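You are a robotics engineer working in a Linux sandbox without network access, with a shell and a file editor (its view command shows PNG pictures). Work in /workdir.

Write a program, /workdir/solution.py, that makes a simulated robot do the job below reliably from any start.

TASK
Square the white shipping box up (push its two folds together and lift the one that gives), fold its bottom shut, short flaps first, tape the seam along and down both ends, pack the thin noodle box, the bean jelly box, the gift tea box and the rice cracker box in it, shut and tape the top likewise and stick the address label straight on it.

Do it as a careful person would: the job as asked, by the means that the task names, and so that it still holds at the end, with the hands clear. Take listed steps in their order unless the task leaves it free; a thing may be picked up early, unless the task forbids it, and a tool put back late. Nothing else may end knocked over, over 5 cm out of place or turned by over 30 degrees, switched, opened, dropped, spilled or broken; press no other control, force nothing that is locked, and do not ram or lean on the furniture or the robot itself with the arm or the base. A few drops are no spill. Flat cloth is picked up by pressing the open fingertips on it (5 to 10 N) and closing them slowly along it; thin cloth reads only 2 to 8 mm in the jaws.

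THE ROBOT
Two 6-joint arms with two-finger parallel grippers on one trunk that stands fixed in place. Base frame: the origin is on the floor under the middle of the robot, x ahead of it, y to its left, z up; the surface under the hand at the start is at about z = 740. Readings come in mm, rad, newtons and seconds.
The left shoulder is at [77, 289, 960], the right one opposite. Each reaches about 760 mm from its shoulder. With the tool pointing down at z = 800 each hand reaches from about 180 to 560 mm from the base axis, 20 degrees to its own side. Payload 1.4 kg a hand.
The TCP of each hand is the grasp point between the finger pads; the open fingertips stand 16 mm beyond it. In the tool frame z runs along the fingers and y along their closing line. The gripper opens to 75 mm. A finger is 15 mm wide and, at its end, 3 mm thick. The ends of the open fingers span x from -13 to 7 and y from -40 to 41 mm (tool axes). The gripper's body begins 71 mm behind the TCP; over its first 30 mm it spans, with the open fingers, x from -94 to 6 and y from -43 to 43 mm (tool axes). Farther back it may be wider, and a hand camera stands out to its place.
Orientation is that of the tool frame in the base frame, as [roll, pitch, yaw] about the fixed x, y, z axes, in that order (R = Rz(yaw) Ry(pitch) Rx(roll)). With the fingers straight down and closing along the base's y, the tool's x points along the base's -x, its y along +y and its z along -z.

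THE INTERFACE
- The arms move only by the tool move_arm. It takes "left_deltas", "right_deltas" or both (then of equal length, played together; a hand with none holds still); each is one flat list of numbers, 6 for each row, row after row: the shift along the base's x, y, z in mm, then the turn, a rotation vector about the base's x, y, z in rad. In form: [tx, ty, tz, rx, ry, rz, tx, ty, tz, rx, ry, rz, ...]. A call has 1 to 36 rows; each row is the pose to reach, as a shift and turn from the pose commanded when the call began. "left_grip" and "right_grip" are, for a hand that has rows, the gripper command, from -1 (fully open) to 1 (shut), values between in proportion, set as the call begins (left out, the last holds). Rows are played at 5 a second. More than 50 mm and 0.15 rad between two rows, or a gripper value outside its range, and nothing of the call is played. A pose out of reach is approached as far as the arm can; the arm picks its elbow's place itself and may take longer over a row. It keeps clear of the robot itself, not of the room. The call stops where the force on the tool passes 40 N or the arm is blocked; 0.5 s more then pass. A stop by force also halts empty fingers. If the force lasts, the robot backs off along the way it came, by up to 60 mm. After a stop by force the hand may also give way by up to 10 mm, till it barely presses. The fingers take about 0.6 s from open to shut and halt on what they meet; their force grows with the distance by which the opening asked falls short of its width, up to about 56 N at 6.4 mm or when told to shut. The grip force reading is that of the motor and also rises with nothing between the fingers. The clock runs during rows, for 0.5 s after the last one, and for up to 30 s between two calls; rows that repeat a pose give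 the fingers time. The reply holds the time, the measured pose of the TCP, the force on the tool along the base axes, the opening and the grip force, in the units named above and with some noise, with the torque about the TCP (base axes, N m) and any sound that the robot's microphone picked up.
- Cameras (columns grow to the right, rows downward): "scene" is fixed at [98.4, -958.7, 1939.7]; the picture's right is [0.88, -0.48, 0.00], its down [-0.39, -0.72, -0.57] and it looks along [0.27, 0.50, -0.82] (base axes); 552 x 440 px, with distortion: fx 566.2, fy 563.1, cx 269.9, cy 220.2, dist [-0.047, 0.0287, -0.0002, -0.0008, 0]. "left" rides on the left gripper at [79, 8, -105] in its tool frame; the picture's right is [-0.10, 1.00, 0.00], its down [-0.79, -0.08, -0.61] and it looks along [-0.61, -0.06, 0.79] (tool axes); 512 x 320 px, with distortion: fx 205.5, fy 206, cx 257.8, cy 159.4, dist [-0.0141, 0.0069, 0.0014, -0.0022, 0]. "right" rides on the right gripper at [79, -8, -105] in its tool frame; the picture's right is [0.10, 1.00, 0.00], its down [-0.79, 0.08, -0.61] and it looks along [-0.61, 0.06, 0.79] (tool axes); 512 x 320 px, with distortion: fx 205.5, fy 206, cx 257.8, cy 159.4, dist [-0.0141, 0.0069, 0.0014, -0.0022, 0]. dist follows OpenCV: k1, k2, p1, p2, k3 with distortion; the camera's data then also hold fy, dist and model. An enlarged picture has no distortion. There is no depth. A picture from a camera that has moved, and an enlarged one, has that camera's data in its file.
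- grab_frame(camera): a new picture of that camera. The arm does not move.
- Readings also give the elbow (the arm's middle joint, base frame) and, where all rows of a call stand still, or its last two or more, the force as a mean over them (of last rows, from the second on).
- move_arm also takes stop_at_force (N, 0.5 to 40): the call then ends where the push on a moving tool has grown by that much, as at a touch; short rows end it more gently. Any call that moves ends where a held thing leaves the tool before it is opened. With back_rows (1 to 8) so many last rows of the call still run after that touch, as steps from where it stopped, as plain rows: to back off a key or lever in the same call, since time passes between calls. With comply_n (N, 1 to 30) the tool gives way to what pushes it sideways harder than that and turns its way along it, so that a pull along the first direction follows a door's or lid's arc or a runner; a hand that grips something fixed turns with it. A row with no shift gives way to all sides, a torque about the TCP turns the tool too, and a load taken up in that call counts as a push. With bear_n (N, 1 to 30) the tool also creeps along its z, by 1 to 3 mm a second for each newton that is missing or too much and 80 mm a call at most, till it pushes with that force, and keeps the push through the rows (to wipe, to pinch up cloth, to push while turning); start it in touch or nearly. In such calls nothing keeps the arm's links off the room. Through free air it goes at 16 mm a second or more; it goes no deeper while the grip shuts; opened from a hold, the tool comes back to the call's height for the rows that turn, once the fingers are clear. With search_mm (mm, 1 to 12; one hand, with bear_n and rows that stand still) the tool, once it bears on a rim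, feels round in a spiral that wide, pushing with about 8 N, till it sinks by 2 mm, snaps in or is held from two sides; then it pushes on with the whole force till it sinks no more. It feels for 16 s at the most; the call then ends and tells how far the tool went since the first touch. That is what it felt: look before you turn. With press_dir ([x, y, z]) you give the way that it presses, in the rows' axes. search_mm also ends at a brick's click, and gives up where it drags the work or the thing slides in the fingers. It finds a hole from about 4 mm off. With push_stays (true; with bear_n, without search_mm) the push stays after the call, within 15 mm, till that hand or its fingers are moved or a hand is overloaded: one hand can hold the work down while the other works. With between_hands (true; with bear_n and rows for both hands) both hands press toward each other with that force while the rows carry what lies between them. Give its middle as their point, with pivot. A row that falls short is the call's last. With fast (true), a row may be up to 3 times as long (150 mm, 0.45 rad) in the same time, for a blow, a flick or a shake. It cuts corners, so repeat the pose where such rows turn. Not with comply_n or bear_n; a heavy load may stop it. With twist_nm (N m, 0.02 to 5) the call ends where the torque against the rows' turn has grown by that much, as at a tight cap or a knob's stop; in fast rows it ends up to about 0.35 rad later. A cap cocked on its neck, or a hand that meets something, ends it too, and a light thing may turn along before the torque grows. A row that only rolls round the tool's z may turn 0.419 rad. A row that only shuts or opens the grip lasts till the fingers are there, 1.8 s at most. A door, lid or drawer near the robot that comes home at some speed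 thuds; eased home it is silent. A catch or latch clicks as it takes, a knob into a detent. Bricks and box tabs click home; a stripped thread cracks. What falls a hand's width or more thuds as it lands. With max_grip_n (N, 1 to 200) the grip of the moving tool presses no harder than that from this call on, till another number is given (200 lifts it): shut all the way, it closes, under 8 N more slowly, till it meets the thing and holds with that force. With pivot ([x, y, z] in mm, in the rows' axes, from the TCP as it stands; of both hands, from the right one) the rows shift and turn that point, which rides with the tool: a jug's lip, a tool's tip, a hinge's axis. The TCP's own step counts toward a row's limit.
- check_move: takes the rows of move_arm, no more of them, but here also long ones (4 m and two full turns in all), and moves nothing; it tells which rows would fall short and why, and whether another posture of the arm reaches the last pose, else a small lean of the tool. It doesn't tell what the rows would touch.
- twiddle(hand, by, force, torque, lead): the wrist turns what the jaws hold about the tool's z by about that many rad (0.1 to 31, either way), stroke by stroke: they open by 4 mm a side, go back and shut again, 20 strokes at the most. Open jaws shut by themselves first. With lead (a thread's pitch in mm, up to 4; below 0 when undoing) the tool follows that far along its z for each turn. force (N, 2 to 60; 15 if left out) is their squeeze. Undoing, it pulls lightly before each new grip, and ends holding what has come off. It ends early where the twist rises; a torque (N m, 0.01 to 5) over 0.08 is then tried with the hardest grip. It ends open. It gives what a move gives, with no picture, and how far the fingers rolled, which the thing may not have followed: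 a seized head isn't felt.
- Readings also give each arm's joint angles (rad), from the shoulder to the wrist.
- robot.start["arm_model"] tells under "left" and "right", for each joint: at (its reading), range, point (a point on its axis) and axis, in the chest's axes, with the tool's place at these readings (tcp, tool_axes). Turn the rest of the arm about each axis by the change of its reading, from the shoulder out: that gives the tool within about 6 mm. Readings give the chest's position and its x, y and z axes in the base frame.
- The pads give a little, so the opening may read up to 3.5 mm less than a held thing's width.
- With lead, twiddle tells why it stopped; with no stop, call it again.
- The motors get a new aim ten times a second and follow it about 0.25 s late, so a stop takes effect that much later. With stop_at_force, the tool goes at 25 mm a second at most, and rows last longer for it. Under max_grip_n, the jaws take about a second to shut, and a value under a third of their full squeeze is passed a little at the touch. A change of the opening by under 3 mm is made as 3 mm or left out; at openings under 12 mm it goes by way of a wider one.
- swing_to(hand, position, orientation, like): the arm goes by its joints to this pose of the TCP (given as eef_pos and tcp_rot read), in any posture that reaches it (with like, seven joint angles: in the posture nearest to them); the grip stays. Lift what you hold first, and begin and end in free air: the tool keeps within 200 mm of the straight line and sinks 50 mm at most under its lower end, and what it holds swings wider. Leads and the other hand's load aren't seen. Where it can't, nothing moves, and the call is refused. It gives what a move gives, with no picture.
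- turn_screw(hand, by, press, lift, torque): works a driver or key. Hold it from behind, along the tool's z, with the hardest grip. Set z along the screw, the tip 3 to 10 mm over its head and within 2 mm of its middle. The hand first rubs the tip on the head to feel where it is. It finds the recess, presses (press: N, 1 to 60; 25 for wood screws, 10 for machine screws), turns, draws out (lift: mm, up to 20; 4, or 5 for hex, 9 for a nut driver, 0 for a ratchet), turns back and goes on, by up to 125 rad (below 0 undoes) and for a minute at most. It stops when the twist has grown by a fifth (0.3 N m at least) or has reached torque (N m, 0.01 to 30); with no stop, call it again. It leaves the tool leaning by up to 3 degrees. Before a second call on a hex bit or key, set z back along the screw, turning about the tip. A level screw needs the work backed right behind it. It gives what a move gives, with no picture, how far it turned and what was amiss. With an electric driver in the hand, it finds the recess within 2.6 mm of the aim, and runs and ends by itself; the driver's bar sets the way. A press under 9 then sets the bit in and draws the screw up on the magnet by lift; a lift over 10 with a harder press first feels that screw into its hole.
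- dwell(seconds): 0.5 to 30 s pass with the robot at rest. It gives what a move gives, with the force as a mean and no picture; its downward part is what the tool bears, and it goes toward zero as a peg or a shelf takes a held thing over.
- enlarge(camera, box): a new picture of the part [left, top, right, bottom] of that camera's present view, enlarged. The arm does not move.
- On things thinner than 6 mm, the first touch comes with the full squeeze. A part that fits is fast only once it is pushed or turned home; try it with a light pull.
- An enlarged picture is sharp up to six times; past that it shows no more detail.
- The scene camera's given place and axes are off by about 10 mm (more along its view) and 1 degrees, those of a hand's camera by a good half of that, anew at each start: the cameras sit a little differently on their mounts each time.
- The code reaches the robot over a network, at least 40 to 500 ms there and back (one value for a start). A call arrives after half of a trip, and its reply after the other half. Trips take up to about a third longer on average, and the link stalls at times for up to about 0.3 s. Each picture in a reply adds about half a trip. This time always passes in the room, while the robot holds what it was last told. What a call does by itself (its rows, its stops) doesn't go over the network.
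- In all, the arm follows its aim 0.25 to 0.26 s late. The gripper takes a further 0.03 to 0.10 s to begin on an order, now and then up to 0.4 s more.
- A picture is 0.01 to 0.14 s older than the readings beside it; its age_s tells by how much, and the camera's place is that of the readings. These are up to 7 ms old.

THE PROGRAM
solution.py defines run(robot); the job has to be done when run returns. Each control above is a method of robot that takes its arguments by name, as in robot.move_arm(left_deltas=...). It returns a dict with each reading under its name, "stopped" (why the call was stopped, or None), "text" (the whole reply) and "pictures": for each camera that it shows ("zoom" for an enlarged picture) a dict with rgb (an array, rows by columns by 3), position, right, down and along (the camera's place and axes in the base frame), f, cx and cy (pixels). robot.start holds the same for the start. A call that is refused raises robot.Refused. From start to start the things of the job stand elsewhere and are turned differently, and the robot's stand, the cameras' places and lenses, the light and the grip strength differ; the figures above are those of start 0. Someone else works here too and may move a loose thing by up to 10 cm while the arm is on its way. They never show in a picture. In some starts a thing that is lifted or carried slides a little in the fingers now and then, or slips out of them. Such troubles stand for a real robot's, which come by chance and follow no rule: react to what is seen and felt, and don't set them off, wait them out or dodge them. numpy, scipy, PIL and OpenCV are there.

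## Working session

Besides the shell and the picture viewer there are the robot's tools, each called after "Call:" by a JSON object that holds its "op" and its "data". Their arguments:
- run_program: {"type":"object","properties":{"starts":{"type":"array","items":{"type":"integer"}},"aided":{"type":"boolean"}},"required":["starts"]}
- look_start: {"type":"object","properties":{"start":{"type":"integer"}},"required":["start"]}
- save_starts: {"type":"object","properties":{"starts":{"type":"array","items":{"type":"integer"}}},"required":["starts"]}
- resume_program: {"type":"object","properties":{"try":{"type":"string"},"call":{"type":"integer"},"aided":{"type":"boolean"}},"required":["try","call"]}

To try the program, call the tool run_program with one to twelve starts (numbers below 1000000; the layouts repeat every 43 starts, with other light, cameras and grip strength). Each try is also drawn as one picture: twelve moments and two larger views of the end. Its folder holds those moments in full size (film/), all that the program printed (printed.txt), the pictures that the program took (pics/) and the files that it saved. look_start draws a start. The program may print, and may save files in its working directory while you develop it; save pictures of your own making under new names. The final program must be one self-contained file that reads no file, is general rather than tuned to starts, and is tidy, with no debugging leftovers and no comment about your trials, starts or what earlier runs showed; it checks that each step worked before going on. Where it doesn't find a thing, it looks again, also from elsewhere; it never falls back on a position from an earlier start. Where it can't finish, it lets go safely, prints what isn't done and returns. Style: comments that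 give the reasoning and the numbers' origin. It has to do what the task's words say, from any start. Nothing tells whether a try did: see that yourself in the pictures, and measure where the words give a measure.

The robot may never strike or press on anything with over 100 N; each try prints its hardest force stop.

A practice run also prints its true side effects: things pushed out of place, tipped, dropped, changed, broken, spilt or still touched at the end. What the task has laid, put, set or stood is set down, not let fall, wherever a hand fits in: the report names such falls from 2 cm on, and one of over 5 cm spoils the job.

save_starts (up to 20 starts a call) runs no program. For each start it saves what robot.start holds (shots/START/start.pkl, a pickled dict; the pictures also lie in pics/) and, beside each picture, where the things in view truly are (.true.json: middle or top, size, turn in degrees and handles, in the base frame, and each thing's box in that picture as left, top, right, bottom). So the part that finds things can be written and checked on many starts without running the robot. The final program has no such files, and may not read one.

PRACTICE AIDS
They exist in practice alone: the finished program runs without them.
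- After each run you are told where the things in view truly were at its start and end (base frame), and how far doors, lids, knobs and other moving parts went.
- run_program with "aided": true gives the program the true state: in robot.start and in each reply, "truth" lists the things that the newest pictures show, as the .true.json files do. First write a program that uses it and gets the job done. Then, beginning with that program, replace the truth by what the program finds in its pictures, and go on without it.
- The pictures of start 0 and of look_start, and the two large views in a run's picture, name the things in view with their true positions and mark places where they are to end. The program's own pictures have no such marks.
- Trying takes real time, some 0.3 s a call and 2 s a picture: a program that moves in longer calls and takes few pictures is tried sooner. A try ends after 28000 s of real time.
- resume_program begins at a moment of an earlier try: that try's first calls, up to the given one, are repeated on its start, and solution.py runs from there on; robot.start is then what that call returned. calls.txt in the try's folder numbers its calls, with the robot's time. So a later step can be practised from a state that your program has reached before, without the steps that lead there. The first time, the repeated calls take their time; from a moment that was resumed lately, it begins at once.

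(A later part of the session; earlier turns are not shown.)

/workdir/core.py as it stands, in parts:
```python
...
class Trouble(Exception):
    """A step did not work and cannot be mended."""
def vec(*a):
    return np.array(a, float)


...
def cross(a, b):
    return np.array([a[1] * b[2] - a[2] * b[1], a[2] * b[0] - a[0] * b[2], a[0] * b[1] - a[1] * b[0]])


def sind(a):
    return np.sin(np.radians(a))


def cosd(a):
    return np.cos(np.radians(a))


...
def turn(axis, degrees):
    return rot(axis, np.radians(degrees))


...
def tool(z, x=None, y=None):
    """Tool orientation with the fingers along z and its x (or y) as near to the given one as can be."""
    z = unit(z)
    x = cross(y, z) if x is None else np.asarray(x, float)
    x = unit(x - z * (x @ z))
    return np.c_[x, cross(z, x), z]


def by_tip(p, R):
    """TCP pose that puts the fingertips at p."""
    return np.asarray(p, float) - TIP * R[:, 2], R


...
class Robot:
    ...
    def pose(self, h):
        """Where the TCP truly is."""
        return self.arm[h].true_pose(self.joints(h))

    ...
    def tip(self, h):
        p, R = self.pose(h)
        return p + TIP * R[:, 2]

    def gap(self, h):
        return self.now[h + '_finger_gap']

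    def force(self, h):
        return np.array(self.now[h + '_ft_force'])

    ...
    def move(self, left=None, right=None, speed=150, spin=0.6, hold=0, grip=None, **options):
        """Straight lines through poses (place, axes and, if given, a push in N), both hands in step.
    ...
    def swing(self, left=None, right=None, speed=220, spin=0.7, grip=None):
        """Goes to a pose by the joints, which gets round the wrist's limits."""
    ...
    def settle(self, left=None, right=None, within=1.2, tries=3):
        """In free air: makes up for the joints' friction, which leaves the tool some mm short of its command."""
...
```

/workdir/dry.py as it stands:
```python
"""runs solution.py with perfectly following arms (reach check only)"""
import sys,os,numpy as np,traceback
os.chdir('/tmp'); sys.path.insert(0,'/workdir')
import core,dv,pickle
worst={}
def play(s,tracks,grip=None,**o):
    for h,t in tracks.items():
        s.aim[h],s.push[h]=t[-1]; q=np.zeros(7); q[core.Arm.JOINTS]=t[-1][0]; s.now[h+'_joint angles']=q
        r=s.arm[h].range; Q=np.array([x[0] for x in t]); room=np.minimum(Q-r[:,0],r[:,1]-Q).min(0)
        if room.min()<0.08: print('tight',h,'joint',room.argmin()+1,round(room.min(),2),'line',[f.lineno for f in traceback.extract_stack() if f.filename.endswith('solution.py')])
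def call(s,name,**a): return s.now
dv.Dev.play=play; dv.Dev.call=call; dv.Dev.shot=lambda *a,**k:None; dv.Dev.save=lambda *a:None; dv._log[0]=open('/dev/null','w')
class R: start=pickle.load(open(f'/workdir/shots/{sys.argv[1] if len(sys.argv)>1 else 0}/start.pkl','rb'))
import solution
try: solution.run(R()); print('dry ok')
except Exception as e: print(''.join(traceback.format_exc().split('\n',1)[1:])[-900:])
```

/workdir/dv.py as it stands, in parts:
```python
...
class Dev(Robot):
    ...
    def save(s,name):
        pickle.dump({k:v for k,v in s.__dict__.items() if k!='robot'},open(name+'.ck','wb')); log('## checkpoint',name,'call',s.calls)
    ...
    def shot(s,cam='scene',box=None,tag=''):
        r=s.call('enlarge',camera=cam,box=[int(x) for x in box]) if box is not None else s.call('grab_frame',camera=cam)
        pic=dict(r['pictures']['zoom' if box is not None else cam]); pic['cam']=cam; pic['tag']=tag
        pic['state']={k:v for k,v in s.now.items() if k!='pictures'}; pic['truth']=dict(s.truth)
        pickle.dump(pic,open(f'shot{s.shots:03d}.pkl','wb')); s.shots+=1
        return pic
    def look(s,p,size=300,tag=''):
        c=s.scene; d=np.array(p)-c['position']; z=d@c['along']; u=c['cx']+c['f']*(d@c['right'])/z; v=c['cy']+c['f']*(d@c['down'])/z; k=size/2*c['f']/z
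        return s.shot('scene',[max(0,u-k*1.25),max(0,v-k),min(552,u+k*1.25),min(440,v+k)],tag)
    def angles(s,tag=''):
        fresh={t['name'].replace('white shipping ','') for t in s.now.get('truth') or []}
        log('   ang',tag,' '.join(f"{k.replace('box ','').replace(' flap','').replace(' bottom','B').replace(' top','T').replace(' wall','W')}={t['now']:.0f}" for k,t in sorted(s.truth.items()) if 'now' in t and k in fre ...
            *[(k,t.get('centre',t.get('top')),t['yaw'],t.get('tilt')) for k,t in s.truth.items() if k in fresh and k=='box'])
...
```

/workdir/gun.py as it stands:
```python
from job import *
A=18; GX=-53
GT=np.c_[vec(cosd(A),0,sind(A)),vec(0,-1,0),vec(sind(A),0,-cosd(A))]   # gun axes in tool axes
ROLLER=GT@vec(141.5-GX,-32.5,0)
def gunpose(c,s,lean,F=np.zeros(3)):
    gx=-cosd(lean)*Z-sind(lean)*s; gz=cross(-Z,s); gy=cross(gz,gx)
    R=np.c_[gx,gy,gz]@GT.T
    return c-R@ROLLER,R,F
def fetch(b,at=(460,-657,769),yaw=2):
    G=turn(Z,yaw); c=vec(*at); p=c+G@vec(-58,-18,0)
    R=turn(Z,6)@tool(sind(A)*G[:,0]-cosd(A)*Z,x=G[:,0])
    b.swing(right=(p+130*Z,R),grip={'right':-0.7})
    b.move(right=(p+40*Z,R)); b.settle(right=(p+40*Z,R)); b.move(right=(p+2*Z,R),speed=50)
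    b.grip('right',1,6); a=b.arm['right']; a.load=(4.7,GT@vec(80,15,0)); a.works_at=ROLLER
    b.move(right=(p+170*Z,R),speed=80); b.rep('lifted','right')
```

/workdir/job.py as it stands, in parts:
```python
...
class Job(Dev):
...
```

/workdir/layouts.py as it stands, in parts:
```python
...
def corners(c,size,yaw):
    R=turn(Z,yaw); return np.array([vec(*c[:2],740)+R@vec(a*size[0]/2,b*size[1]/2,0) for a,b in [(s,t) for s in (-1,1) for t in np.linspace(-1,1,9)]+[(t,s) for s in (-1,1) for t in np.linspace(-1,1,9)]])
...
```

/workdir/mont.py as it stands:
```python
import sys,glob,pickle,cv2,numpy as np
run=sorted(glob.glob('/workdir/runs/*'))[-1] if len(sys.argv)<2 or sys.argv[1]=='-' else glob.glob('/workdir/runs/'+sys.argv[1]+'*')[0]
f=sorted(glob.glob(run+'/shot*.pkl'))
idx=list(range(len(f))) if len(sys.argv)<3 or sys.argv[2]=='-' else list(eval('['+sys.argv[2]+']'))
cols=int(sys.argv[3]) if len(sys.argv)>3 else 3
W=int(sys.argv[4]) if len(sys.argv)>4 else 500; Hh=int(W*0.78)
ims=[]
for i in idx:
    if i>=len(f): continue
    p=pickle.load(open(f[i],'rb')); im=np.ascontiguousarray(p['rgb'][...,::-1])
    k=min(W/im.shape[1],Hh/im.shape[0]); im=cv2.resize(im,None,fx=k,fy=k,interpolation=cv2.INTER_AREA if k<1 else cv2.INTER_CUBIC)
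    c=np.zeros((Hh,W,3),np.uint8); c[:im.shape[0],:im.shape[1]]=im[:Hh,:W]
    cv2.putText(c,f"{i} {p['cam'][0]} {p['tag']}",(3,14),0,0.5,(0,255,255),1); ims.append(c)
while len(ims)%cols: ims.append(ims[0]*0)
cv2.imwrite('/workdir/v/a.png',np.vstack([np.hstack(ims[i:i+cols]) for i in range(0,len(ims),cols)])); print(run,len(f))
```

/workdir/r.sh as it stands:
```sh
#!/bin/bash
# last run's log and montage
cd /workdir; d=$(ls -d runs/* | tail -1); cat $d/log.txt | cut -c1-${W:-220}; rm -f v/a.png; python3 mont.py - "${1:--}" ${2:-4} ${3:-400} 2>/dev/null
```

View /workdir/v/a.png

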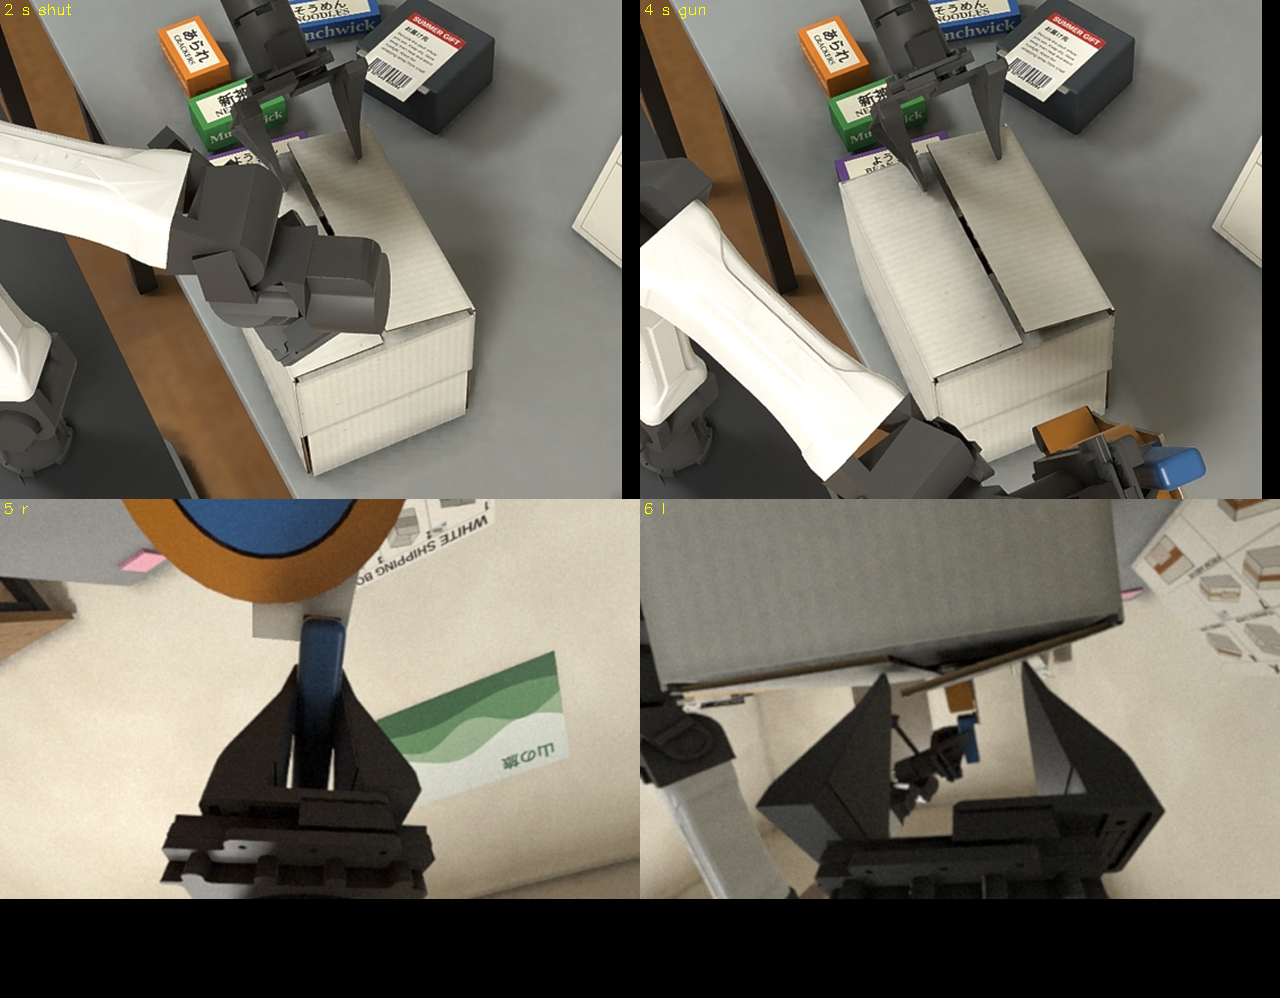

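```bash
cd /workdir && cat > solution.py <<'E'
import sys; sys.path.insert(0,'/workdir')
from gun import *
c=vec(374,-279,740); u=turn(Z,-94)[:,0]; v=cross(Z,u)
RP=tool(sind(55)*u-cosd(55)*Z,-Z)
press=lambda up,push,at=0,F=0*Z: (*by_tip(c-80*u+at*v+(194+up)*Z,RP),-push*Z+F)
TOP=189.5
g=lambda at,up,lean,F=0*Z: gunpose(c+at*u+(TOP+up)*Z,u,lean,F)
def run(robot):
    b=Job(robot,'/workdir/runs/049_start0/gun.ck')
    def rep(tag,look=True):
        p,R=b.pose('right'); d=p+R@ROLLER-c-TOP*Z; b.shot(); b.angles(tag)
        log('  roller',vec(d@u,d@v,d[2]),'F',b.force('right'),'g',b.gap('right'),'left',b.tip('left'),b.force('left'),[l for l in b.now['text'].split('\n') if 'sound' in l.lower() or 'hear' in l.lower()])
        if look: b.look(p+R@ROLLER+20*u,260,tag)
    b.move(left=press(0,12,0,-3*v),grip={'left':0.0}); b.move(left=press(0,18)); b.rep('','left'); rep('press',0)
    b.move(right=g(150,-55,30),speed=60); b.settle(right=g(150,-55,30)[:2])
    b.move(right=g(134,-55,30),speed=30); rep('touch',0)
    b.move(right=g(134,-55,30,-4*u),hold=3); rep('press')
    b.move(right=g(134,-25,30,-4*u),speed=30); rep('up')
    b.move(right=g(134,-2,30,-4*u),speed=30); rep('corner')
    b.move(right=[g(122+12*cosd(a),12*sind(a),30-a/3,-5*(cosd(a)*u+sind(a)*Z)) for a in (30,60,90)],speed=30)
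    b.move(right=g(70,12,0,-7*Z),speed=40); rep('70')
    b.move(right=g(0,12,-5,-7*Z),speed=40); rep('0'); b.look(c+TOP*Z+120*u,200); b.save('mid')
E
python3 dry.py
```

```text
dry ok
```

Call:
{"op": "resume_program", "data": {"try": "049_start0", "call": 141, "aided": true}}

```text
start 0: the program ran to its end; ended at 264 s after 24 calls; force stops 0; side effects: gift carton back bottom is still touched; gift carton front bottom is still touched; gift gun is still touched; picture: runs/050_start0/film.png
truly, at the start (base frame, mm): white shipping box middle [407.0, -203.0, 742.0], turned -99.0 degrees; thin noodle box middle [559.0, 148.0, 754.0], turned -15.0 degrees; white shipping box inside top [363.0, -196.0, 828.0], turned -99.0 degrees; bean jelly box middle [393.0, -26.0, 755.0], turned -8.0 degrees; gift tea box middle [407.0, 55.0, 760.0], turned -1.0 degrees; rice cracker box middle [396.0, 154.0, 760.0], turned -90.0 degrees; address label middle [597.0, -10.0, 815.0], turned -67.0 degrees; white shipping box left bottom flap middle [324.0, -154.0, 749.0], turned to 0.0 degrees (shut 90.0, open 0.0); white shipping box front bottom flap middle [315.0, -188.0, 742.0], turned to 0.0 degrees (shut 90.0, open 0.0); white shipping box left wall middle [413.0, -168.0, 749.0], turned to 2.0 degrees (shut 90.0, open 0.0); white shipping box back bottom flap middle [287.0, -355.0, 752.0], turned to 0.0 degrees (shut 90.0, open 0.0); white shipping box back wall middle [380.0, -371.0, 752.0], turned to 178.0 degrees (shut 90.0, open 0.0); white shipping box left top flap middle [502.0, -183.0, 749.0], turned to 0.0 degrees (shut 90.0, open 0.0); white shipping box front top flap middle [500.0, -218.0, 742.0], turned to 0.0 degrees (shut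 90.0, open 0.0); white shipping box right bottom flap middle [285.0, -391.0, 745.0], turned to -0.0 degrees (shut 90.0, open 0.0); white shipping box right wall middle [374.0, -405.0, 745.0], turned to 2.0 degrees (shut 90.0, open 0.0)
truly, at the end (base frame, mm): white shipping box middle [274.0, -197.0, 876.0], turned -108.0 degrees; thin noodle box middle [559.0, 148.0, 754.0], turned -15.0 degrees; white shipping box inside top [357.0, -223.0, 921.0], turned -108.0 degrees; rice cracker box middle [396.0, 154.0, 760.0], turned -90.0 degrees; address label middle [597.0, -10.0, 815.0], turned -67.0 degrees; white shipping box left bottom flap middle [381.0, -148.0, 923.0], turned to 90.0 degrees (shut 90.0, open 0.0); white shipping box back bottom flap middle [399.0, -236.0, 927.0], turned to 90.3 degrees (shut 90.0, open 0.0); white shipping box front bottom flap middle [315.0, -210.0, 927.0], turned to 90.3 degrees (shut 90.0, open 0.0); blue tape gun middle [341.0, -365.0, 1048.0], turned -131.0 degrees; white shipping box left wall middle [394.0, -107.0, 876.0], turned to 90.2 degrees (shut 90.0, open 0.0); white shipping box back wall middle [440.0, -249.0, 876.0], turned to 89.8 degrees (shut 90.0, open 0.0); white shipping box right bottom flap middle [333.0, -298.0, 923.0], turned to 90.0 degrees (shut 90.0, open 0.0); white shipping box right wall middle [321.0, -339.0, 876.0], turned to 90.2 degrees (shut 90.0, open 0.0); white shipping box back top flap middle [440.0, -249.0, 783.0], turned to -0.1 degrees (shut 90.0, open 0.0); white shipping box front top flap middle [275.0, -198.0, 783.0], turned to 1.7 degrees (shut 90.0, open 0.0); white shipping box right top flap middle [320.0, -339.0, 787.0], turned to 0.0 degrees (shut 90.0, open 0.0)
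truly, parts that move: white shipping box left bottom flap turns from 90 (shut) to 0 (open) degrees: 0 at the start, 0 to 90 on the way, 90 at the end; white shipping box front bottom flap turns from 90 (shut) to 0 (open) degrees: 0 at the start, 0 to 90.3 on the way, 90.3 at the end; white shipping box left wall turns from 90 (shut) to 0 (open) degrees: 2 at the start, 2 to 90.2 on the way, 90.2 at the end; white shipping box back bottom flap turns from 90 (shut) to 0 (open) degrees: 0 at the start, 0 to 90.3 on the way, 90.3 at the end; white shipping box back wall turns from 90 (shut) to 0 (open) degrees: 178 at the start, 89.8 to 178 on the way, 89.8 at the end; white shipping box left top flap turns from 90 (shut) to 0 (open) degrees: 0 at the start, 0 to 1.2 on the way, 1.2 at the end; white shipping box front top flap turns from 90 (shut) to 0 (open) degrees: 0 at the start, 0 to 2.1 on the way, 1.7 at the end; white shipping box right bottom flap turns from 90 (shut) to 0 (open) degrees: -0 at the start, -0 to 90 on the way, 90 at the end
```

```bash
cd /workdir && W=200 ./r.sh 3,5,7,9,11,12 3 520 | sed 's/[a-z]*T=[-0-9]* //g'
```

```text
 t=240.8 l tip=[ 374.3 -199.6  925.7] e=[-4.8 -0.6 -8.3] er=[ 0.2  0.8 -1.2] F=[-3.6  3.3 15.3] g=37.8
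   ang press backB=90 backW=90 frontB=90 leftB=90 leftW=90 rightB=90 ('box', [287.0, -273.0, 876.0], -94.0, 90)
  roller [189.7   5.  -41.2] F [ 0.8 -3.  -3. ] g 21.7 left [ 374.3 -199.6  925.7] [-3.6  3.3 15.3] []
   ang touch backB=90 backW=90 frontB=90 leftB=90 leftW=90 rightB=90 rightW=90 ('box', [287.0, -273.0, 876.0], -94.0, 90)
  roller [135.5  -1.2 -54.8] F [-0.9 -3.  -3.4] g 21.7 left [ 374.6 -200.   926.5] [-1.4  1.2 15.5] []
   ang press backB=90 backW=90 frontB=90 leftB=90 leftW=90 rightB=90 rightW=90 ('box', [287.0, -273.0, 876.0], -94.0, 90)
  roller [133.7  -2.1 -55.1] F [-1.6 -5.4 -2.9] g 21.7 left [ 374.6 -200.   926.5] [-1.2  1.7 14.9] []
   ang up backB=90 backW=90 frontB=90 leftB=90 leftW=90 rightB=90 ('box', [287.0, -273.0, 876.0], -94.0, 90)
  roller [133.8  -0.5 -26.6] F [-0.5  1.4 -6.6] g 21.7 left [ 374.6 -200.   926.5] [-1.9  1.6 14.8] []
   ang corner backB=90 backW=90 frontB=90 leftB=90 leftW=90 rightB=90 rightW=90 ('box', [287.0, -273.0, 876.0], -94.0, 90)
  roller [133.7  -0.3  -5.9] F [-0.3 -2.8 -5.8] g 21.7 left [ 374.6 -200.   926.5] [-1.2  0.9 16.3] []
   ang 70 backB=90 backW=90 frontB=90 leftB=90 leftW=90 rightB=90 ('box', [277.0, -253.0, 876.0], -100.0, 90)
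  roller [117.  -33.8 -22.2] F [ 0.  -7.6  0.1] g 21.7 left [ 375.6 -199.4  926.5] [-1.2  0.7 15.9] []
   ang 0 backB=90 backW=90 frontB=90 leftB=90 leftW=90 rightB=90 rightW=90 ('box', [274.0, -197.0, 876.0], -108.0, 90)
  roller [ 73.  -55.1 -26.3] F [-1.7 -6.8 -5.8] g 21.7 left [ 376.2 -199.5  926. ] [-1.4  0.7 15.6] []
## checkpoint mid call 165
/workdir/runs/050_start0 13
```

View /workdir/v/a.png

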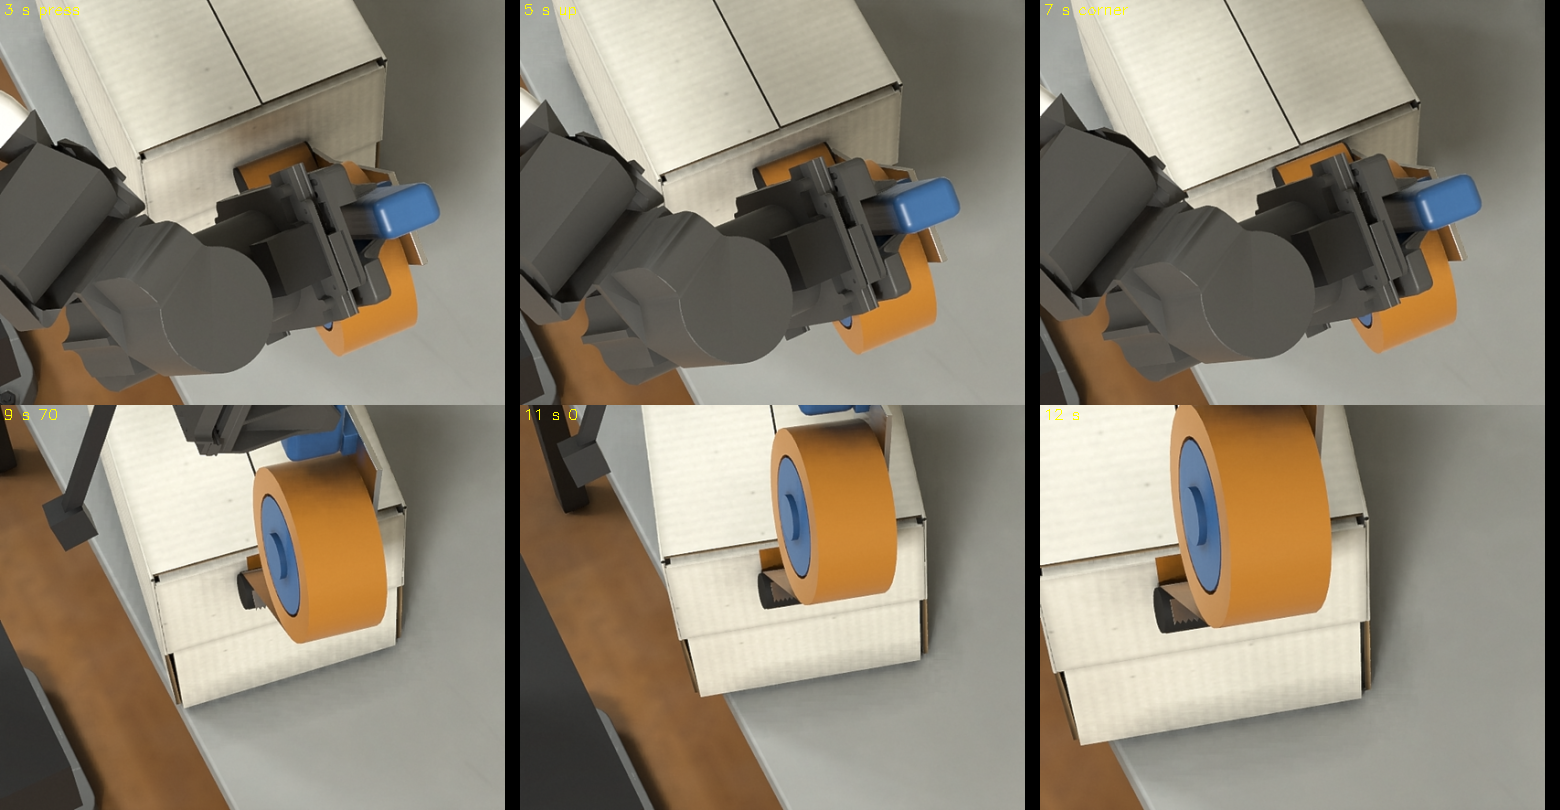

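```bash
cd /workdir
cat > solution.py <<'E'
import sys; sys.path.insert(0,'/workdir')
from gun import *
c=vec(374,-279,740); u=turn(Z,-94)[:,0]; v=cross(Z,u)
RP=tool(sind(55)*u-cosd(55)*Z,-Z)
press=lambda up,push,at=0,F=0*Z,al=-80: (*by_tip(c+al*u+at*v+(194+up)*Z,RP),-push*Z+F)
TOP=189.5
g=lambda at,up,lean,F=0*Z: gunpose(c+at*u+(TOP+up)*Z,u,lean,F)
def run(robot):
    b=Job(robot,'/workdir/runs/049_start0/gun.ck')
    def rep(tag,look=True):
        p,R=b.pose('right'); d=p+R@ROLLER-c-TOP*Z; b.shot(); b.angles(tag)
        log('  roller',vec(d@u,d@v,d[2]),'F',b.force('right'),'g',b.gap('right'),[l for l in b.now['text'].split('\n') if 'sound' in l.lower() or 'hear' in l.lower()])
        if look: b.look(p+R@ROLLER+20*u,300,tag)
        if np.linalg.norm(vec(*b.truth['box']['centre'][:2])-(c-87*v)[:2])>30: raise Trouble('moved')
    b.move(left=press(0,12,0,-3*v),grip={'left':0.0}); b.move(left=press(0,18))
    b.move(right=g(150,-50,30),speed=60); b.settle(right=g(150,-50,30)[:2])
    b.move(right=g(134,-50,30),speed=30)
    b.move(right=[g(134,-50,30,-3*u),g(134,8,30,-3*u),g(132,24,30,-1*u)],speed=30); rep('corner')
    b.move(right=[g(118,24,20),g(105,18,10),g(100,14,5,-4*Z)],speed=30); rep('over')
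    b.move(right=g(30,12,0,-6*Z),speed=40); rep('30'); b.save('mid')
    b.move(left=[press(0,0),press(40,0),press(50,0,al=-250)]); b.swing(left=(vec(330,150,980),tool(-Z+0.3*X,-X))); rep('left off')
    b.move(right=g(-50,12,-10,-6*Z),speed=40); rep('-50')
    b.move(right=g(-112,12,-25,-6*Z),speed=40); rep('-112'); b.save('end')
E
python3 dry.py
```

```text
dry ok
```

Call:
{"op": "resume_program", "data": {"try": "049_start0", "call": 141, "aided": true}}

```text
start 0: the program ran to its end; ended at 275 s after 23 calls; force stops 0; side effects: gift gun is still touched; picture: runs/051_start0/film.png
truly, at the start (base frame, mm): white shipping box middle [407.0, -203.0, 742.0], turned -99.0 degrees; thin noodle box middle [559.0, 148.0, 754.0], turned -15.0 degrees; white shipping box inside top [363.0, -196.0, 828.0], turned -99.0 degrees; bean jelly box middle [393.0, -26.0, 755.0], turned -8.0 degrees; gift tea box middle [407.0, 55.0, 760.0], turned -1.0 degrees; rice cracker box middle [396.0, 154.0, 760.0], turned -90.0 degrees; address label middle [597.0, -10.0, 815.0], turned -67.0 degrees; white shipping box left bottom flap middle [324.0, -154.0, 749.0], turned to 0.0 degrees (shut 90.0, open 0.0); white shipping box front bottom flap middle [315.0, -188.0, 742.0], turned to 0.0 degrees (shut 90.0, open 0.0); white shipping box left wall middle [413.0, -168.0, 749.0], turned to 2.0 degrees (shut 90.0, open 0.0); white shipping box back bottom flap middle [287.0, -355.0, 752.0], turned to 0.0 degrees (shut 90.0, open 0.0); white shipping box back wall middle [380.0, -371.0, 752.0], turned to 178.0 degrees (shut 90.0, open 0.0); white shipping box left top flap middle [502.0, -183.0, 749.0], turned to 0.0 degrees (shut 90.0, open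 0.0); white shipping box front top flap middle [500.0, -218.0, 742.0], turned to 0.0 degrees (shut 90.0, open 0.0); white shipping box right bottom flap middle [285.0, -391.0, 745.0], turned to -0.0 degrees (shut 90.0, open 0.0); white shipping box right wall middle [374.0, -405.0, 745.0], turned to 2.0 degrees (shut 90.0, open 0.0)
truly, at the end (base frame, mm): white shipping box middle [288.0, -273.0, 876.0], turned -94.0 degrees; thin noodle box middle [559.0, 148.0, 754.0], turned -15.0 degrees; white shipping box inside top [374.0, -278.0, 921.0], turned -94.0 degrees; bean jelly box middle [393.0, -26.0, 755.0], turned -8.0 degrees; gift tea box middle [407.0, 55.0, 760.0], turned -1.0 degrees; rice cracker box middle [396.0, 154.0, 760.0], turned -90.0 degrees; address label middle [597.0, -10.0, 815.0], turned -67.0 degrees; blue tape gun middle [388.0, -164.0, 1090.0], turned -96.0 degrees; white shipping box left bottom flap middle [380.0, -200.0, 923.0], turned to 90.0 degrees (shut 90.0, open 0.0); white shipping box left wall middle [382.0, -156.0, 876.0], turned to 90.1 degrees (shut 90.0, open 0.0); white shipping box back bottom flap middle [418.0, -281.0, 927.0], turned to 90.2 degrees (shut 90.0, open 0.0); white shipping box front bottom flap middle [331.0, -276.0, 927.0], turned to 90.3 degrees (shut 90.0, open 0.0); white shipping box back wall middle [461.0, -283.0, 876.0], turned to 89.9 degrees (shut 90.0, open 0.0); white shipping box right bottom flap middle [369.0, -357.0, 923.0], turned to 90.0 degrees (shut 90.0, open 0.0); white shipping box right wall middle [367.0, -400.0, 876.0], turned to 90.1 degrees (shut 90.0, open 0.0); label feeder middle [621.0, 1.0, 777.0], turned -67.0 degrees
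truly, parts that move: white shipping box left bottom flap turns from 90 (shut) to 0 (open) degrees: 0 at the start, 0 to 90 on the way, 90 at the end; white shipping box front bottom flap turns from 90 (shut) to 0 (open) degrees: 0 at the start, 0 to 90.3 on the way, 90.3 at the end; white shipping box left wall turns from 90 (shut) to 0 (open) degrees: 2 at the start, 2 to 90.2 on the way, 90.1 at the end; white shipping box back bottom flap turns from 90 (shut) to 0 (open) degrees: 0 at the start, 0 to 90.3 on the way, 90.2 at the end; white shipping box back wall turns from 90 (shut) to 0 (open) degrees: 178 at the start, 89.8 to 178 on the way, 89.9 at the end; white shipping box left top flap turns from 90 (shut) to 0 (open) degrees: 0 at the start, 0 to 1.2 on the way, 1.2 at the end; white shipping box front top flap turns from 90 (shut) to 0 (open) degrees: 0 at the start, 0 to 2.1 on the way, 1.5 at the end; white shipping box right bottom flap turns from 90 (shut) to 0 (open) degrees: -0 at the start, -0 to 90 on the way, 90 at the end
```

```bash
cd /workdir && W=200 ./r.sh 1,3,5,7,9,11 3 520 | sed 's/[a-z]*T=[-0-9]* //g'
```

```text
   ang corner backB=90 backW=90 frontB=90 leftB=90 leftW=90 rightB=90 rightW=90 ('box', [287.0, -273.0, 876.0], -94.0, 90)
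  roller [122.1  -2.6  26.9] F [ 1.  -3.2 -3.2] g 21.7 []
   ang over backB=90 backW=90 frontB=90 leftB=90 leftW=90 rightB=90 ('box', [287.0, -273.0, 876.0], -94.0, 90)
  roller [101.1  -1.5  14. ] F [-0.1  2.1 -3.8] g 21.7 []
   ang 30 backB=90 backW=90 frontB=90 leftB=90 leftW=90 rightB=90 rightW=90 ('box', [287.0, -273.0, 876.0], -94.0, 90)
  roller [37.4  0.3 12.2] F [-2.5 -3.8  0.7] g 21.7 []
## checkpoint mid call 154
   ang left off backB=90 backW=90 frontB=90 leftB=90 leftW=90 rightB=90 rightW=90 ('box', [288.0, -273.0, 876.0], -94.0, 90)
  roller [36.6  0.6 12.4] F [ 0.  -1.5  2.6] g 21.7 []
   ang -50 backB=90 backW=90 frontB=90 leftB=90 leftW=90 rightB=90 rightW=90 ('box', [288.0, -273.0, 876.0], -94.0, 90)
  roller [-44.1   1.2  12.6] F [0.5 1.7 5.7] g 21.7 []
   ang -112 backB=90 backW=90 frontB=90 leftB=90 leftW=90 rightB=90 rightW=90 ('box', [288.0, -273.0, 876.0], -94.0, 90)
  roller [-99.9  -0.6  13.2] F [-0.7 -6.6 -3.5] g 21.7 []
## checkpoint end call 164
/workdir/runs/051_start0 12
```

View /workdir/v/a.png

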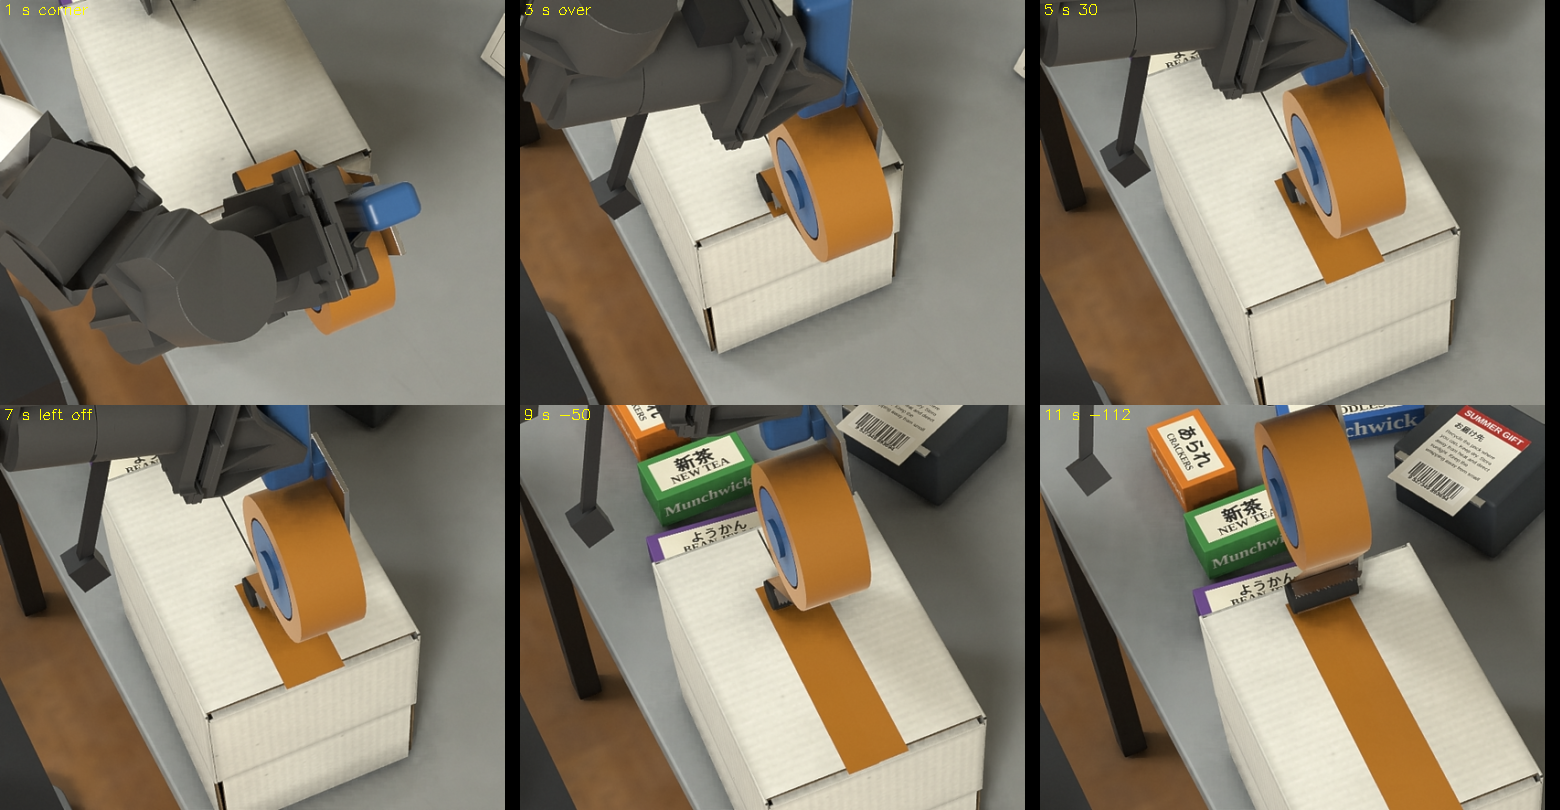

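```bash
cd /workdir
cat > solution.py <<'E'
import sys; sys.path.insert(0,'/workdir')
from gun import *
c=vec(374,-279,740); u=turn(Z,-94)[:,0]; v=cross(Z,u)
RP=tool(sind(55)*u-cosd(55)*Z,-Z)
press=lambda up,push,at=0,F=0*Z,al=-80: (*by_tip(c+al*u+at*v+(194+up)*Z,RP),-push*Z+F)
TOP=189.5
g=lambda at,up,lean,F=0*Z: gunpose(c+at*u+(TOP+up)*Z,u,lean,F)
def run(robot):
    b=Job(robot,'/workdir/runs/049_start0/gun.ck')
    def rep(tag,look=True):
        p,R=b.pose('right'); d=p+R@ROLLER-c-TOP*Z; b.shot(); t=b.truth['box']
        log(tag,'roller',vec(d@u,d@v,d[2]),'F',b.force('right'),'box',t['centre'],t['yaw'],[l for l in b.now['text'].split('\n') if 'sound' in l.lower() or 'hear' in l.lower()])
        if look: b.look(p+R@ROLLER+20*u,330,tag)
        if np.linalg.norm(vec(*b.truth['box']['centre'][:2])-(c-87*v)[:2])>40: raise Trouble('moved')
    b.move(left=press(0,12,0,-3*v),grip={'left':0.0}); b.move(left=press(0,22))
    b.move(right=g(150,-65,30),speed=60); b.settle(right=g(150,-65,30)[:2])
    b.move(right=g(134,-65,30),speed=30)
    b.move(right=[g(134,-65,30,-4*u),g(134,-45,30,-6*u),g(134,-25,30,-8*u),g(134,-5,30,-9*u)],left=press(0,22,0,3*u),speed=20); rep('wall')
    b.move(right=[g(134,8,30,-4*u),g(132,22,30,-1*u)],left=press(0,20),speed=30)
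    b.move(right=[g(118,22,20),g(108,17,10),g(105,14,5,-4*Z)],speed=30)
    b.move(right=g(50,12,0,-6*Z),speed=40); rep('50')
    b.move(left=[press(0,0),press(40,0),press(50,0,al=-250)]); b.swing(left=(vec(330,150,980),tool(-Z+0.3*X,-X)))
    b.move(right=[g(20,12,0,-4*Z),g(-20,12,-10,-1*Z),g(-60,20,-15)],speed=40); rep('-60')
    b.move(right=[g(-70,12,-20,-5*Z),g(-120,12,-30,-6*Z)],speed=40); rep('-120'); b.save('end')
    b.move(right=[g(-132,12,-35,-3*Z),g(-137,4,-40,-1*Z),g(-136,-10,-45)],speed=20); rep('round')
    b.move(right=[g(-133,-30,-50),g(-130,-55,-55)],speed=20); rep('down'); b.save('down')
    b.move(right=[g(-133,-55,-35),g(-138,-55,-25)],speed=20); rep('cut')
    b.move(right=[g(-190,-55,-25)],speed=30); rep('away')
    b.move(right=[g(-190,60,-25),g(100,80,0),g(250,50,10)]); rep('gone',0); b.look(c+TOP*Z,400)
    b.swing(left=(c-290*u+(TOP+40)*Z,tool(sind(75)*u-cosd(75)*Z,-Z))); b.shot('left')
E
python3 dry.py
```

```text
dry ok
```

Call:
{"op": "resume_program", "data": {"try": "049_start0", "call": 141, "aided": true}}

```text
start 0: the program crashed; ended at 285 s after 22 calls; force stops 0; side effects: gift gun is still touched; picture: runs/052_start0/film.png
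truly, at the start (base frame, mm): white shipping box middle [407.0, -203.0, 742.0], turned -99.0 degrees; thin noodle box middle [559.0, 148.0, 754.0], turned -15.0 degrees; white shipping box inside top [363.0, -196.0, 828.0], turned -99.0 degrees; bean jelly box middle [393.0, -26.0, 755.0], turned -8.0 degrees; gift tea box middle [407.0, 55.0, 760.0], turned -1.0 degrees; rice cracker box middle [396.0, 154.0, 760.0], turned -90.0 degrees; address label middle [597.0, -10.0, 815.0], turned -67.0 degrees; white shipping box left bottom flap middle [324.0, -154.0, 749.0], turned to 0.0 degrees (shut 90.0, open 0.0); white shipping box front bottom flap middle [315.0, -188.0, 742.0], turned to 0.0 degrees (shut 90.0, open 0.0); white shipping box left wall middle [413.0, -168.0, 749.0], turned to 2.0 degrees (shut 90.0, open 0.0); white shipping box back bottom flap middle [287.0, -355.0, 752.0], turned to 0.0 degrees (shut 90.0, open 0.0); white shipping box back wall middle [380.0, -371.0, 752.0], turned to 178.0 degrees (shut 90.0, open 0.0); white shipping box left top flap middle [502.0, -183.0, 749.0], turned to 0.0 degrees (shut 90.0, open 0.0); white shipping box front top flap middle [500.0, -218.0, 742.0], turned to 0.0 degrees (shut 90.0, open 0.0); white shipping box right bottom flap middle [285.0, -391.0, 745.0], turned to -0.0 degrees (shut 90.0, open 0.0); white shipping box right wall middle [374.0, -405.0, 745.0], turned to 2.0 degrees (shut 90.0, open 0.0)
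truly, at the end (base frame, mm): white shipping box middle [288.0, -273.0, 876.0], turned -94.0 degrees; thin noodle box middle [559.0, 148.0, 754.0], turned -15.0 degrees; white shipping box inside top [375.0, -279.0, 921.0], turned -94.0 degrees; bean jelly box middle [393.0, -26.0, 755.0], turned -8.0 degrees; gift tea box middle [407.0, 55.0, 760.0], turned -1.0 degrees; rice cracker box middle [396.0, 154.0, 760.0], turned -90.0 degrees; address label middle [597.0, -10.0, 815.0], turned -67.0 degrees; blue tape gun middle [395.0, -88.0, 1064.0], turned -95.0 degrees; white shipping box left bottom flap middle [380.0, -200.0, 923.0], turned to 90.0 degrees (shut 90.0, open 0.0); white shipping box left wall middle [383.0, -157.0, 876.0], turned to 90.2 degrees (shut 90.0, open 0.0); white shipping box back bottom flap middle [418.0, -281.0, 927.0], turned to 90.3 degrees (shut 90.0, open 0.0); white shipping box front bottom flap middle [331.0, -276.0, 927.0], turned to 90.2 degrees (shut 90.0, open 0.0); white shipping box left top flap middle [383.0, -158.0, 787.0], turned to 1.2 degrees (shut 90.0, open 0.0); white shipping box back wall middle [461.0, -284.0, 876.0], turned to 89.8 degrees (shut 90.0, open 0.0); white shipping box right bottom flap middle [369.0, -357.0, 923.0], turned to 90.0 degrees (shut 90.0, open 0.0); label feeder middle [621.0, 1.0, 777.0], turned -67.0 degrees
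truly, parts that move: white shipping box left bottom flap turns from 90 (shut) to 0 (open) degrees: 0 at the start, 0 to 90 on the way, 90 at the end; white shipping box front bottom flap turns from 90 (shut) to 0 (open) degrees: 0 at the start, 0 to 90.3 on the way, 90.2 at the end; white shipping box left wall turns from 90 (shut) to 0 (open) degrees: 2 at the start, 2 to 90.2 on the way, 90.2 at the end; white shipping box back bottom flap turns from 90 (shut) to 0 (open) degrees: 0 at the start, 0 to 90.3 on the way, 90.3 at the end; white shipping box back wall turns from 90 (shut) to 0 (open) degrees: 178 at the start, 89.8 to 178 on the way, 89.8 at the end; white shipping box left top flap turns from 90 (shut) to 0 (open) degrees: 0 at the start, 0 to 1.2 on the way, 1.2 at the end; white shipping box front top flap turns from 90 (shut) to 0 (open) degrees: 0 at the start, 0 to 2.1 on the way, 1.5 at the end; white shipping box right bottom flap turns from 90 (shut) to 0 (open) degrees: -0 at the start, -0 to 90 on the way, 90 at the end
Traceback (most recent call last):
  File "solution.py", line 25, in run
    b.move(right=[g(-132,12,-35,-3*Z),g(-137,4,-40,-1*Z),g(-136,-10,-45)],speed=20); rep('round')
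    ~~~~~~^^^^^^^^^^^^^^^^^^^^^^^^^^^^^^^^^^^^^^^^^^^^^^^^^^^^^^^^^^^^^^^^^^^^^^^^^
  File "/workdir/core.py", line 297, in move
    return self.play({h: t[1:] + t[-1:] * hold for h, t in tracks.items()}, grip, **options)
           ~~~~~~~~~^^^^^^^^^^^^^^^^^^^^^^^^^^^^^^^^^^^^^^^^^^^^^^^^^^^^^^^^^^^^^^^^^^^^^^^^
  File "/workdir/dv.py", line 27, in play
    if why and not o: raise Trouble(why)
                      ^^^^^^^^^^^^^^^^^^
core.Trouble: right hand out of reach, approached as far as the arm can: row 21 (row 21: the arm would meet the other arm; short by 4.0 mm and 0.017 rad)
```

```bash
cd /workdir && W=200 ./r.sh 1,3,5,7 2 640; ls runs/052_start0/film
```

```text
wall roller [122.1  -4.4  -5.8] F [-0.2 -7.  -5.6] box [287.0, -266.0, 882.0] -94.0 []
50 roller [57.4  1.1 12.9] F [ 1.4 -0.5  0.1] box [287.0, -273.0, 876.0] -94.0 []
-60 roller [-61.1   0.1  19.9] F [-1.9 -5.8 -9.2] box [288.0, -273.0, 876.0] -94.0 []
-120 roller [-109.3   -1.2   12.8] F [ 0.  -3.5 -1.4] box [288.0, -273.0, 876.0] -94.0 []
## checkpoint end call 162
   ! right hand out of reach, approached as far as the arm can: row 21 (row 21: the arm would meet the other arm; short by 4.0 mm and 0.017 rad)
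/workdir/runs/052_start0 8
00_238s.png
01_238s.png
02_250s.png
03_250s.png
04_261s.png
05_261s.png
06_275s.png
07_275s.png
08_279s.png
09_279s.png
10_285s.png
11_285s.png
```

View /workdir/v/a.png

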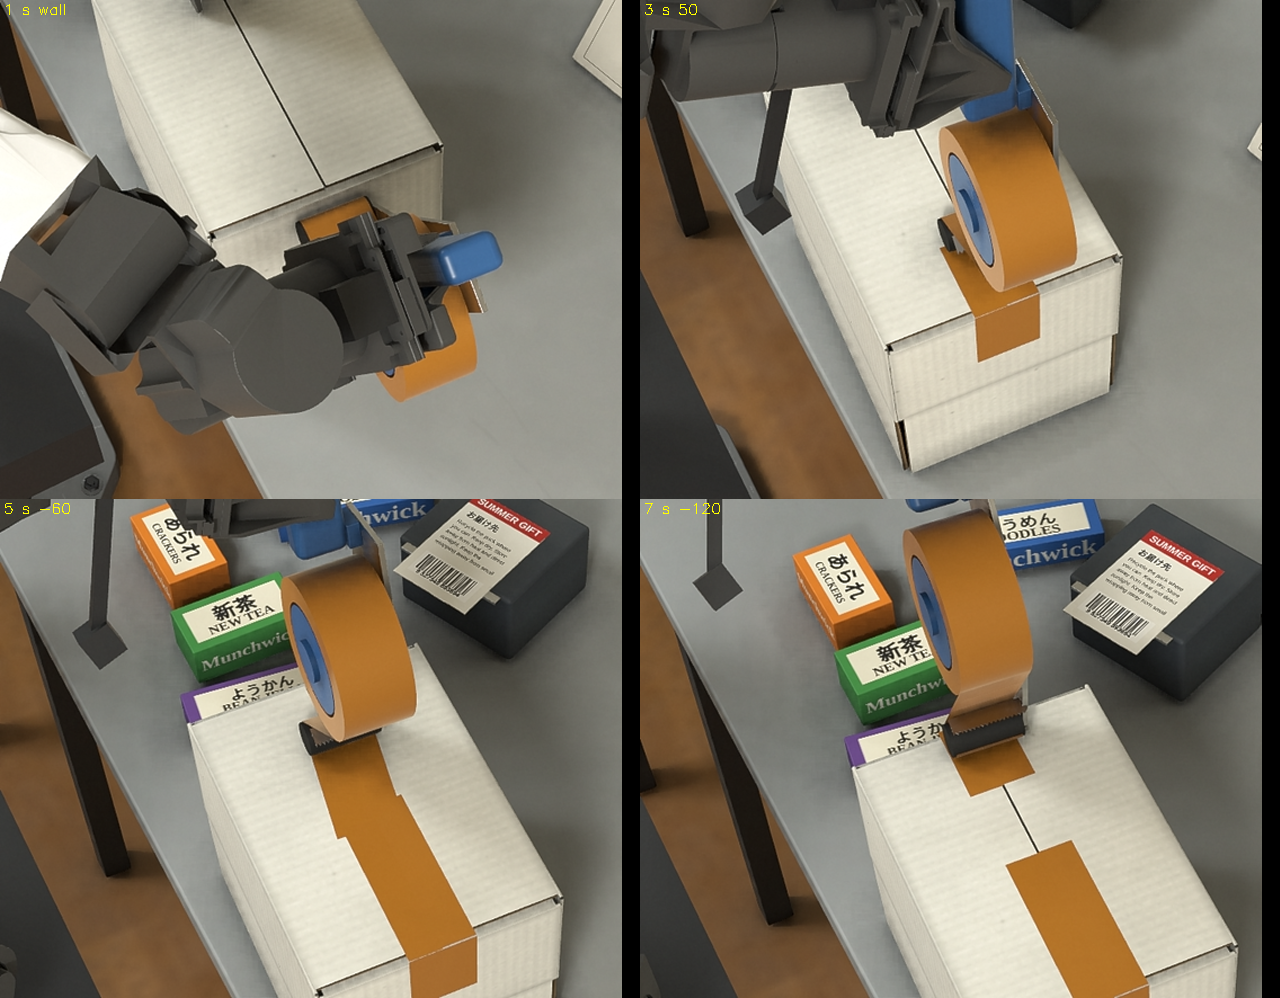

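```bash
cd /workdir
cat > solution.py <<'E'
import sys; sys.path.insert(0,'/workdir')
from gun import *
c=vec(374,-279,740); u=turn(Z,-94)[:,0]; v=cross(Z,u)
TOP=189.5
g=lambda at,up,lean,F=0*Z: gunpose(c+at*u+(TOP+up)*Z,u,lean,F)
def run(robot):
    b=Job(robot,'/workdir/runs/052_start0/end.ck')
    def rep(tag,look=True):
        p,R=b.pose('right'); d=p+R@ROLLER-c-TOP*Z; txt=b.now['text']; b.shot(); t=b.truth['box']
        log(tag,'roller',vec(d@u,d@v,d[2]),'F',b.force('right'),'box',t['centre'],t['yaw'],[l for l in txt.split('\n') if 'sound' in l.lower() or 'hear' in l.lower()])
        if look: b.look(p+R@ROLLER+20*u,330,tag)
    b.swing(left=(vec(400,420,950),tool(-Z+0.3*X,-X)))
    b.move(right=[g(-132,12,-35,-3*Z),g(-138,4,-40,-1*Z),g(-138,-10,-45)],speed=20); rep('round')
    b.move(right=[g(-133,-25,-50),g(-125,-40,-55)],speed=20); rep('down')
    b.move(right=[g(-170,-40,-45)],speed=30); rep('away')
    b.move(right=[g(-170,40,-25),g(-100,40,0)],speed=60); rep('up')
    b.move(right=[g(-60,12,0,-6*Z),g(0,12,0,-6*Z)],speed=40); b.move(right=[g(0,40,0),g(-90,40,0)],speed=60); rep('backward')
    b.move(right=[g(-100,12,0,-6*Z),g(-110,12,10,-6*Z)],speed=40); rep('again')
    for lean in (30,42,50): 
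        b.move(right=g(-110,12+max(0,lean-40),lean,-6*Z)); rep(f'lean {lean}')
    b.move(right=g(-110,70,30)); rep('lifted')
    b.move(right=[g(100,80,0),g(300,50,10)]); rep('gone',0); b.look(c+TOP*Z+100*u,500)
    b.swing(left=(c-290*u+(TOP+40)*Z,tool(sind(75)*u-cosd(75)*Z,-Z))); b.shot('left')
E
python3 dry.py
```

```text
dry ok
```

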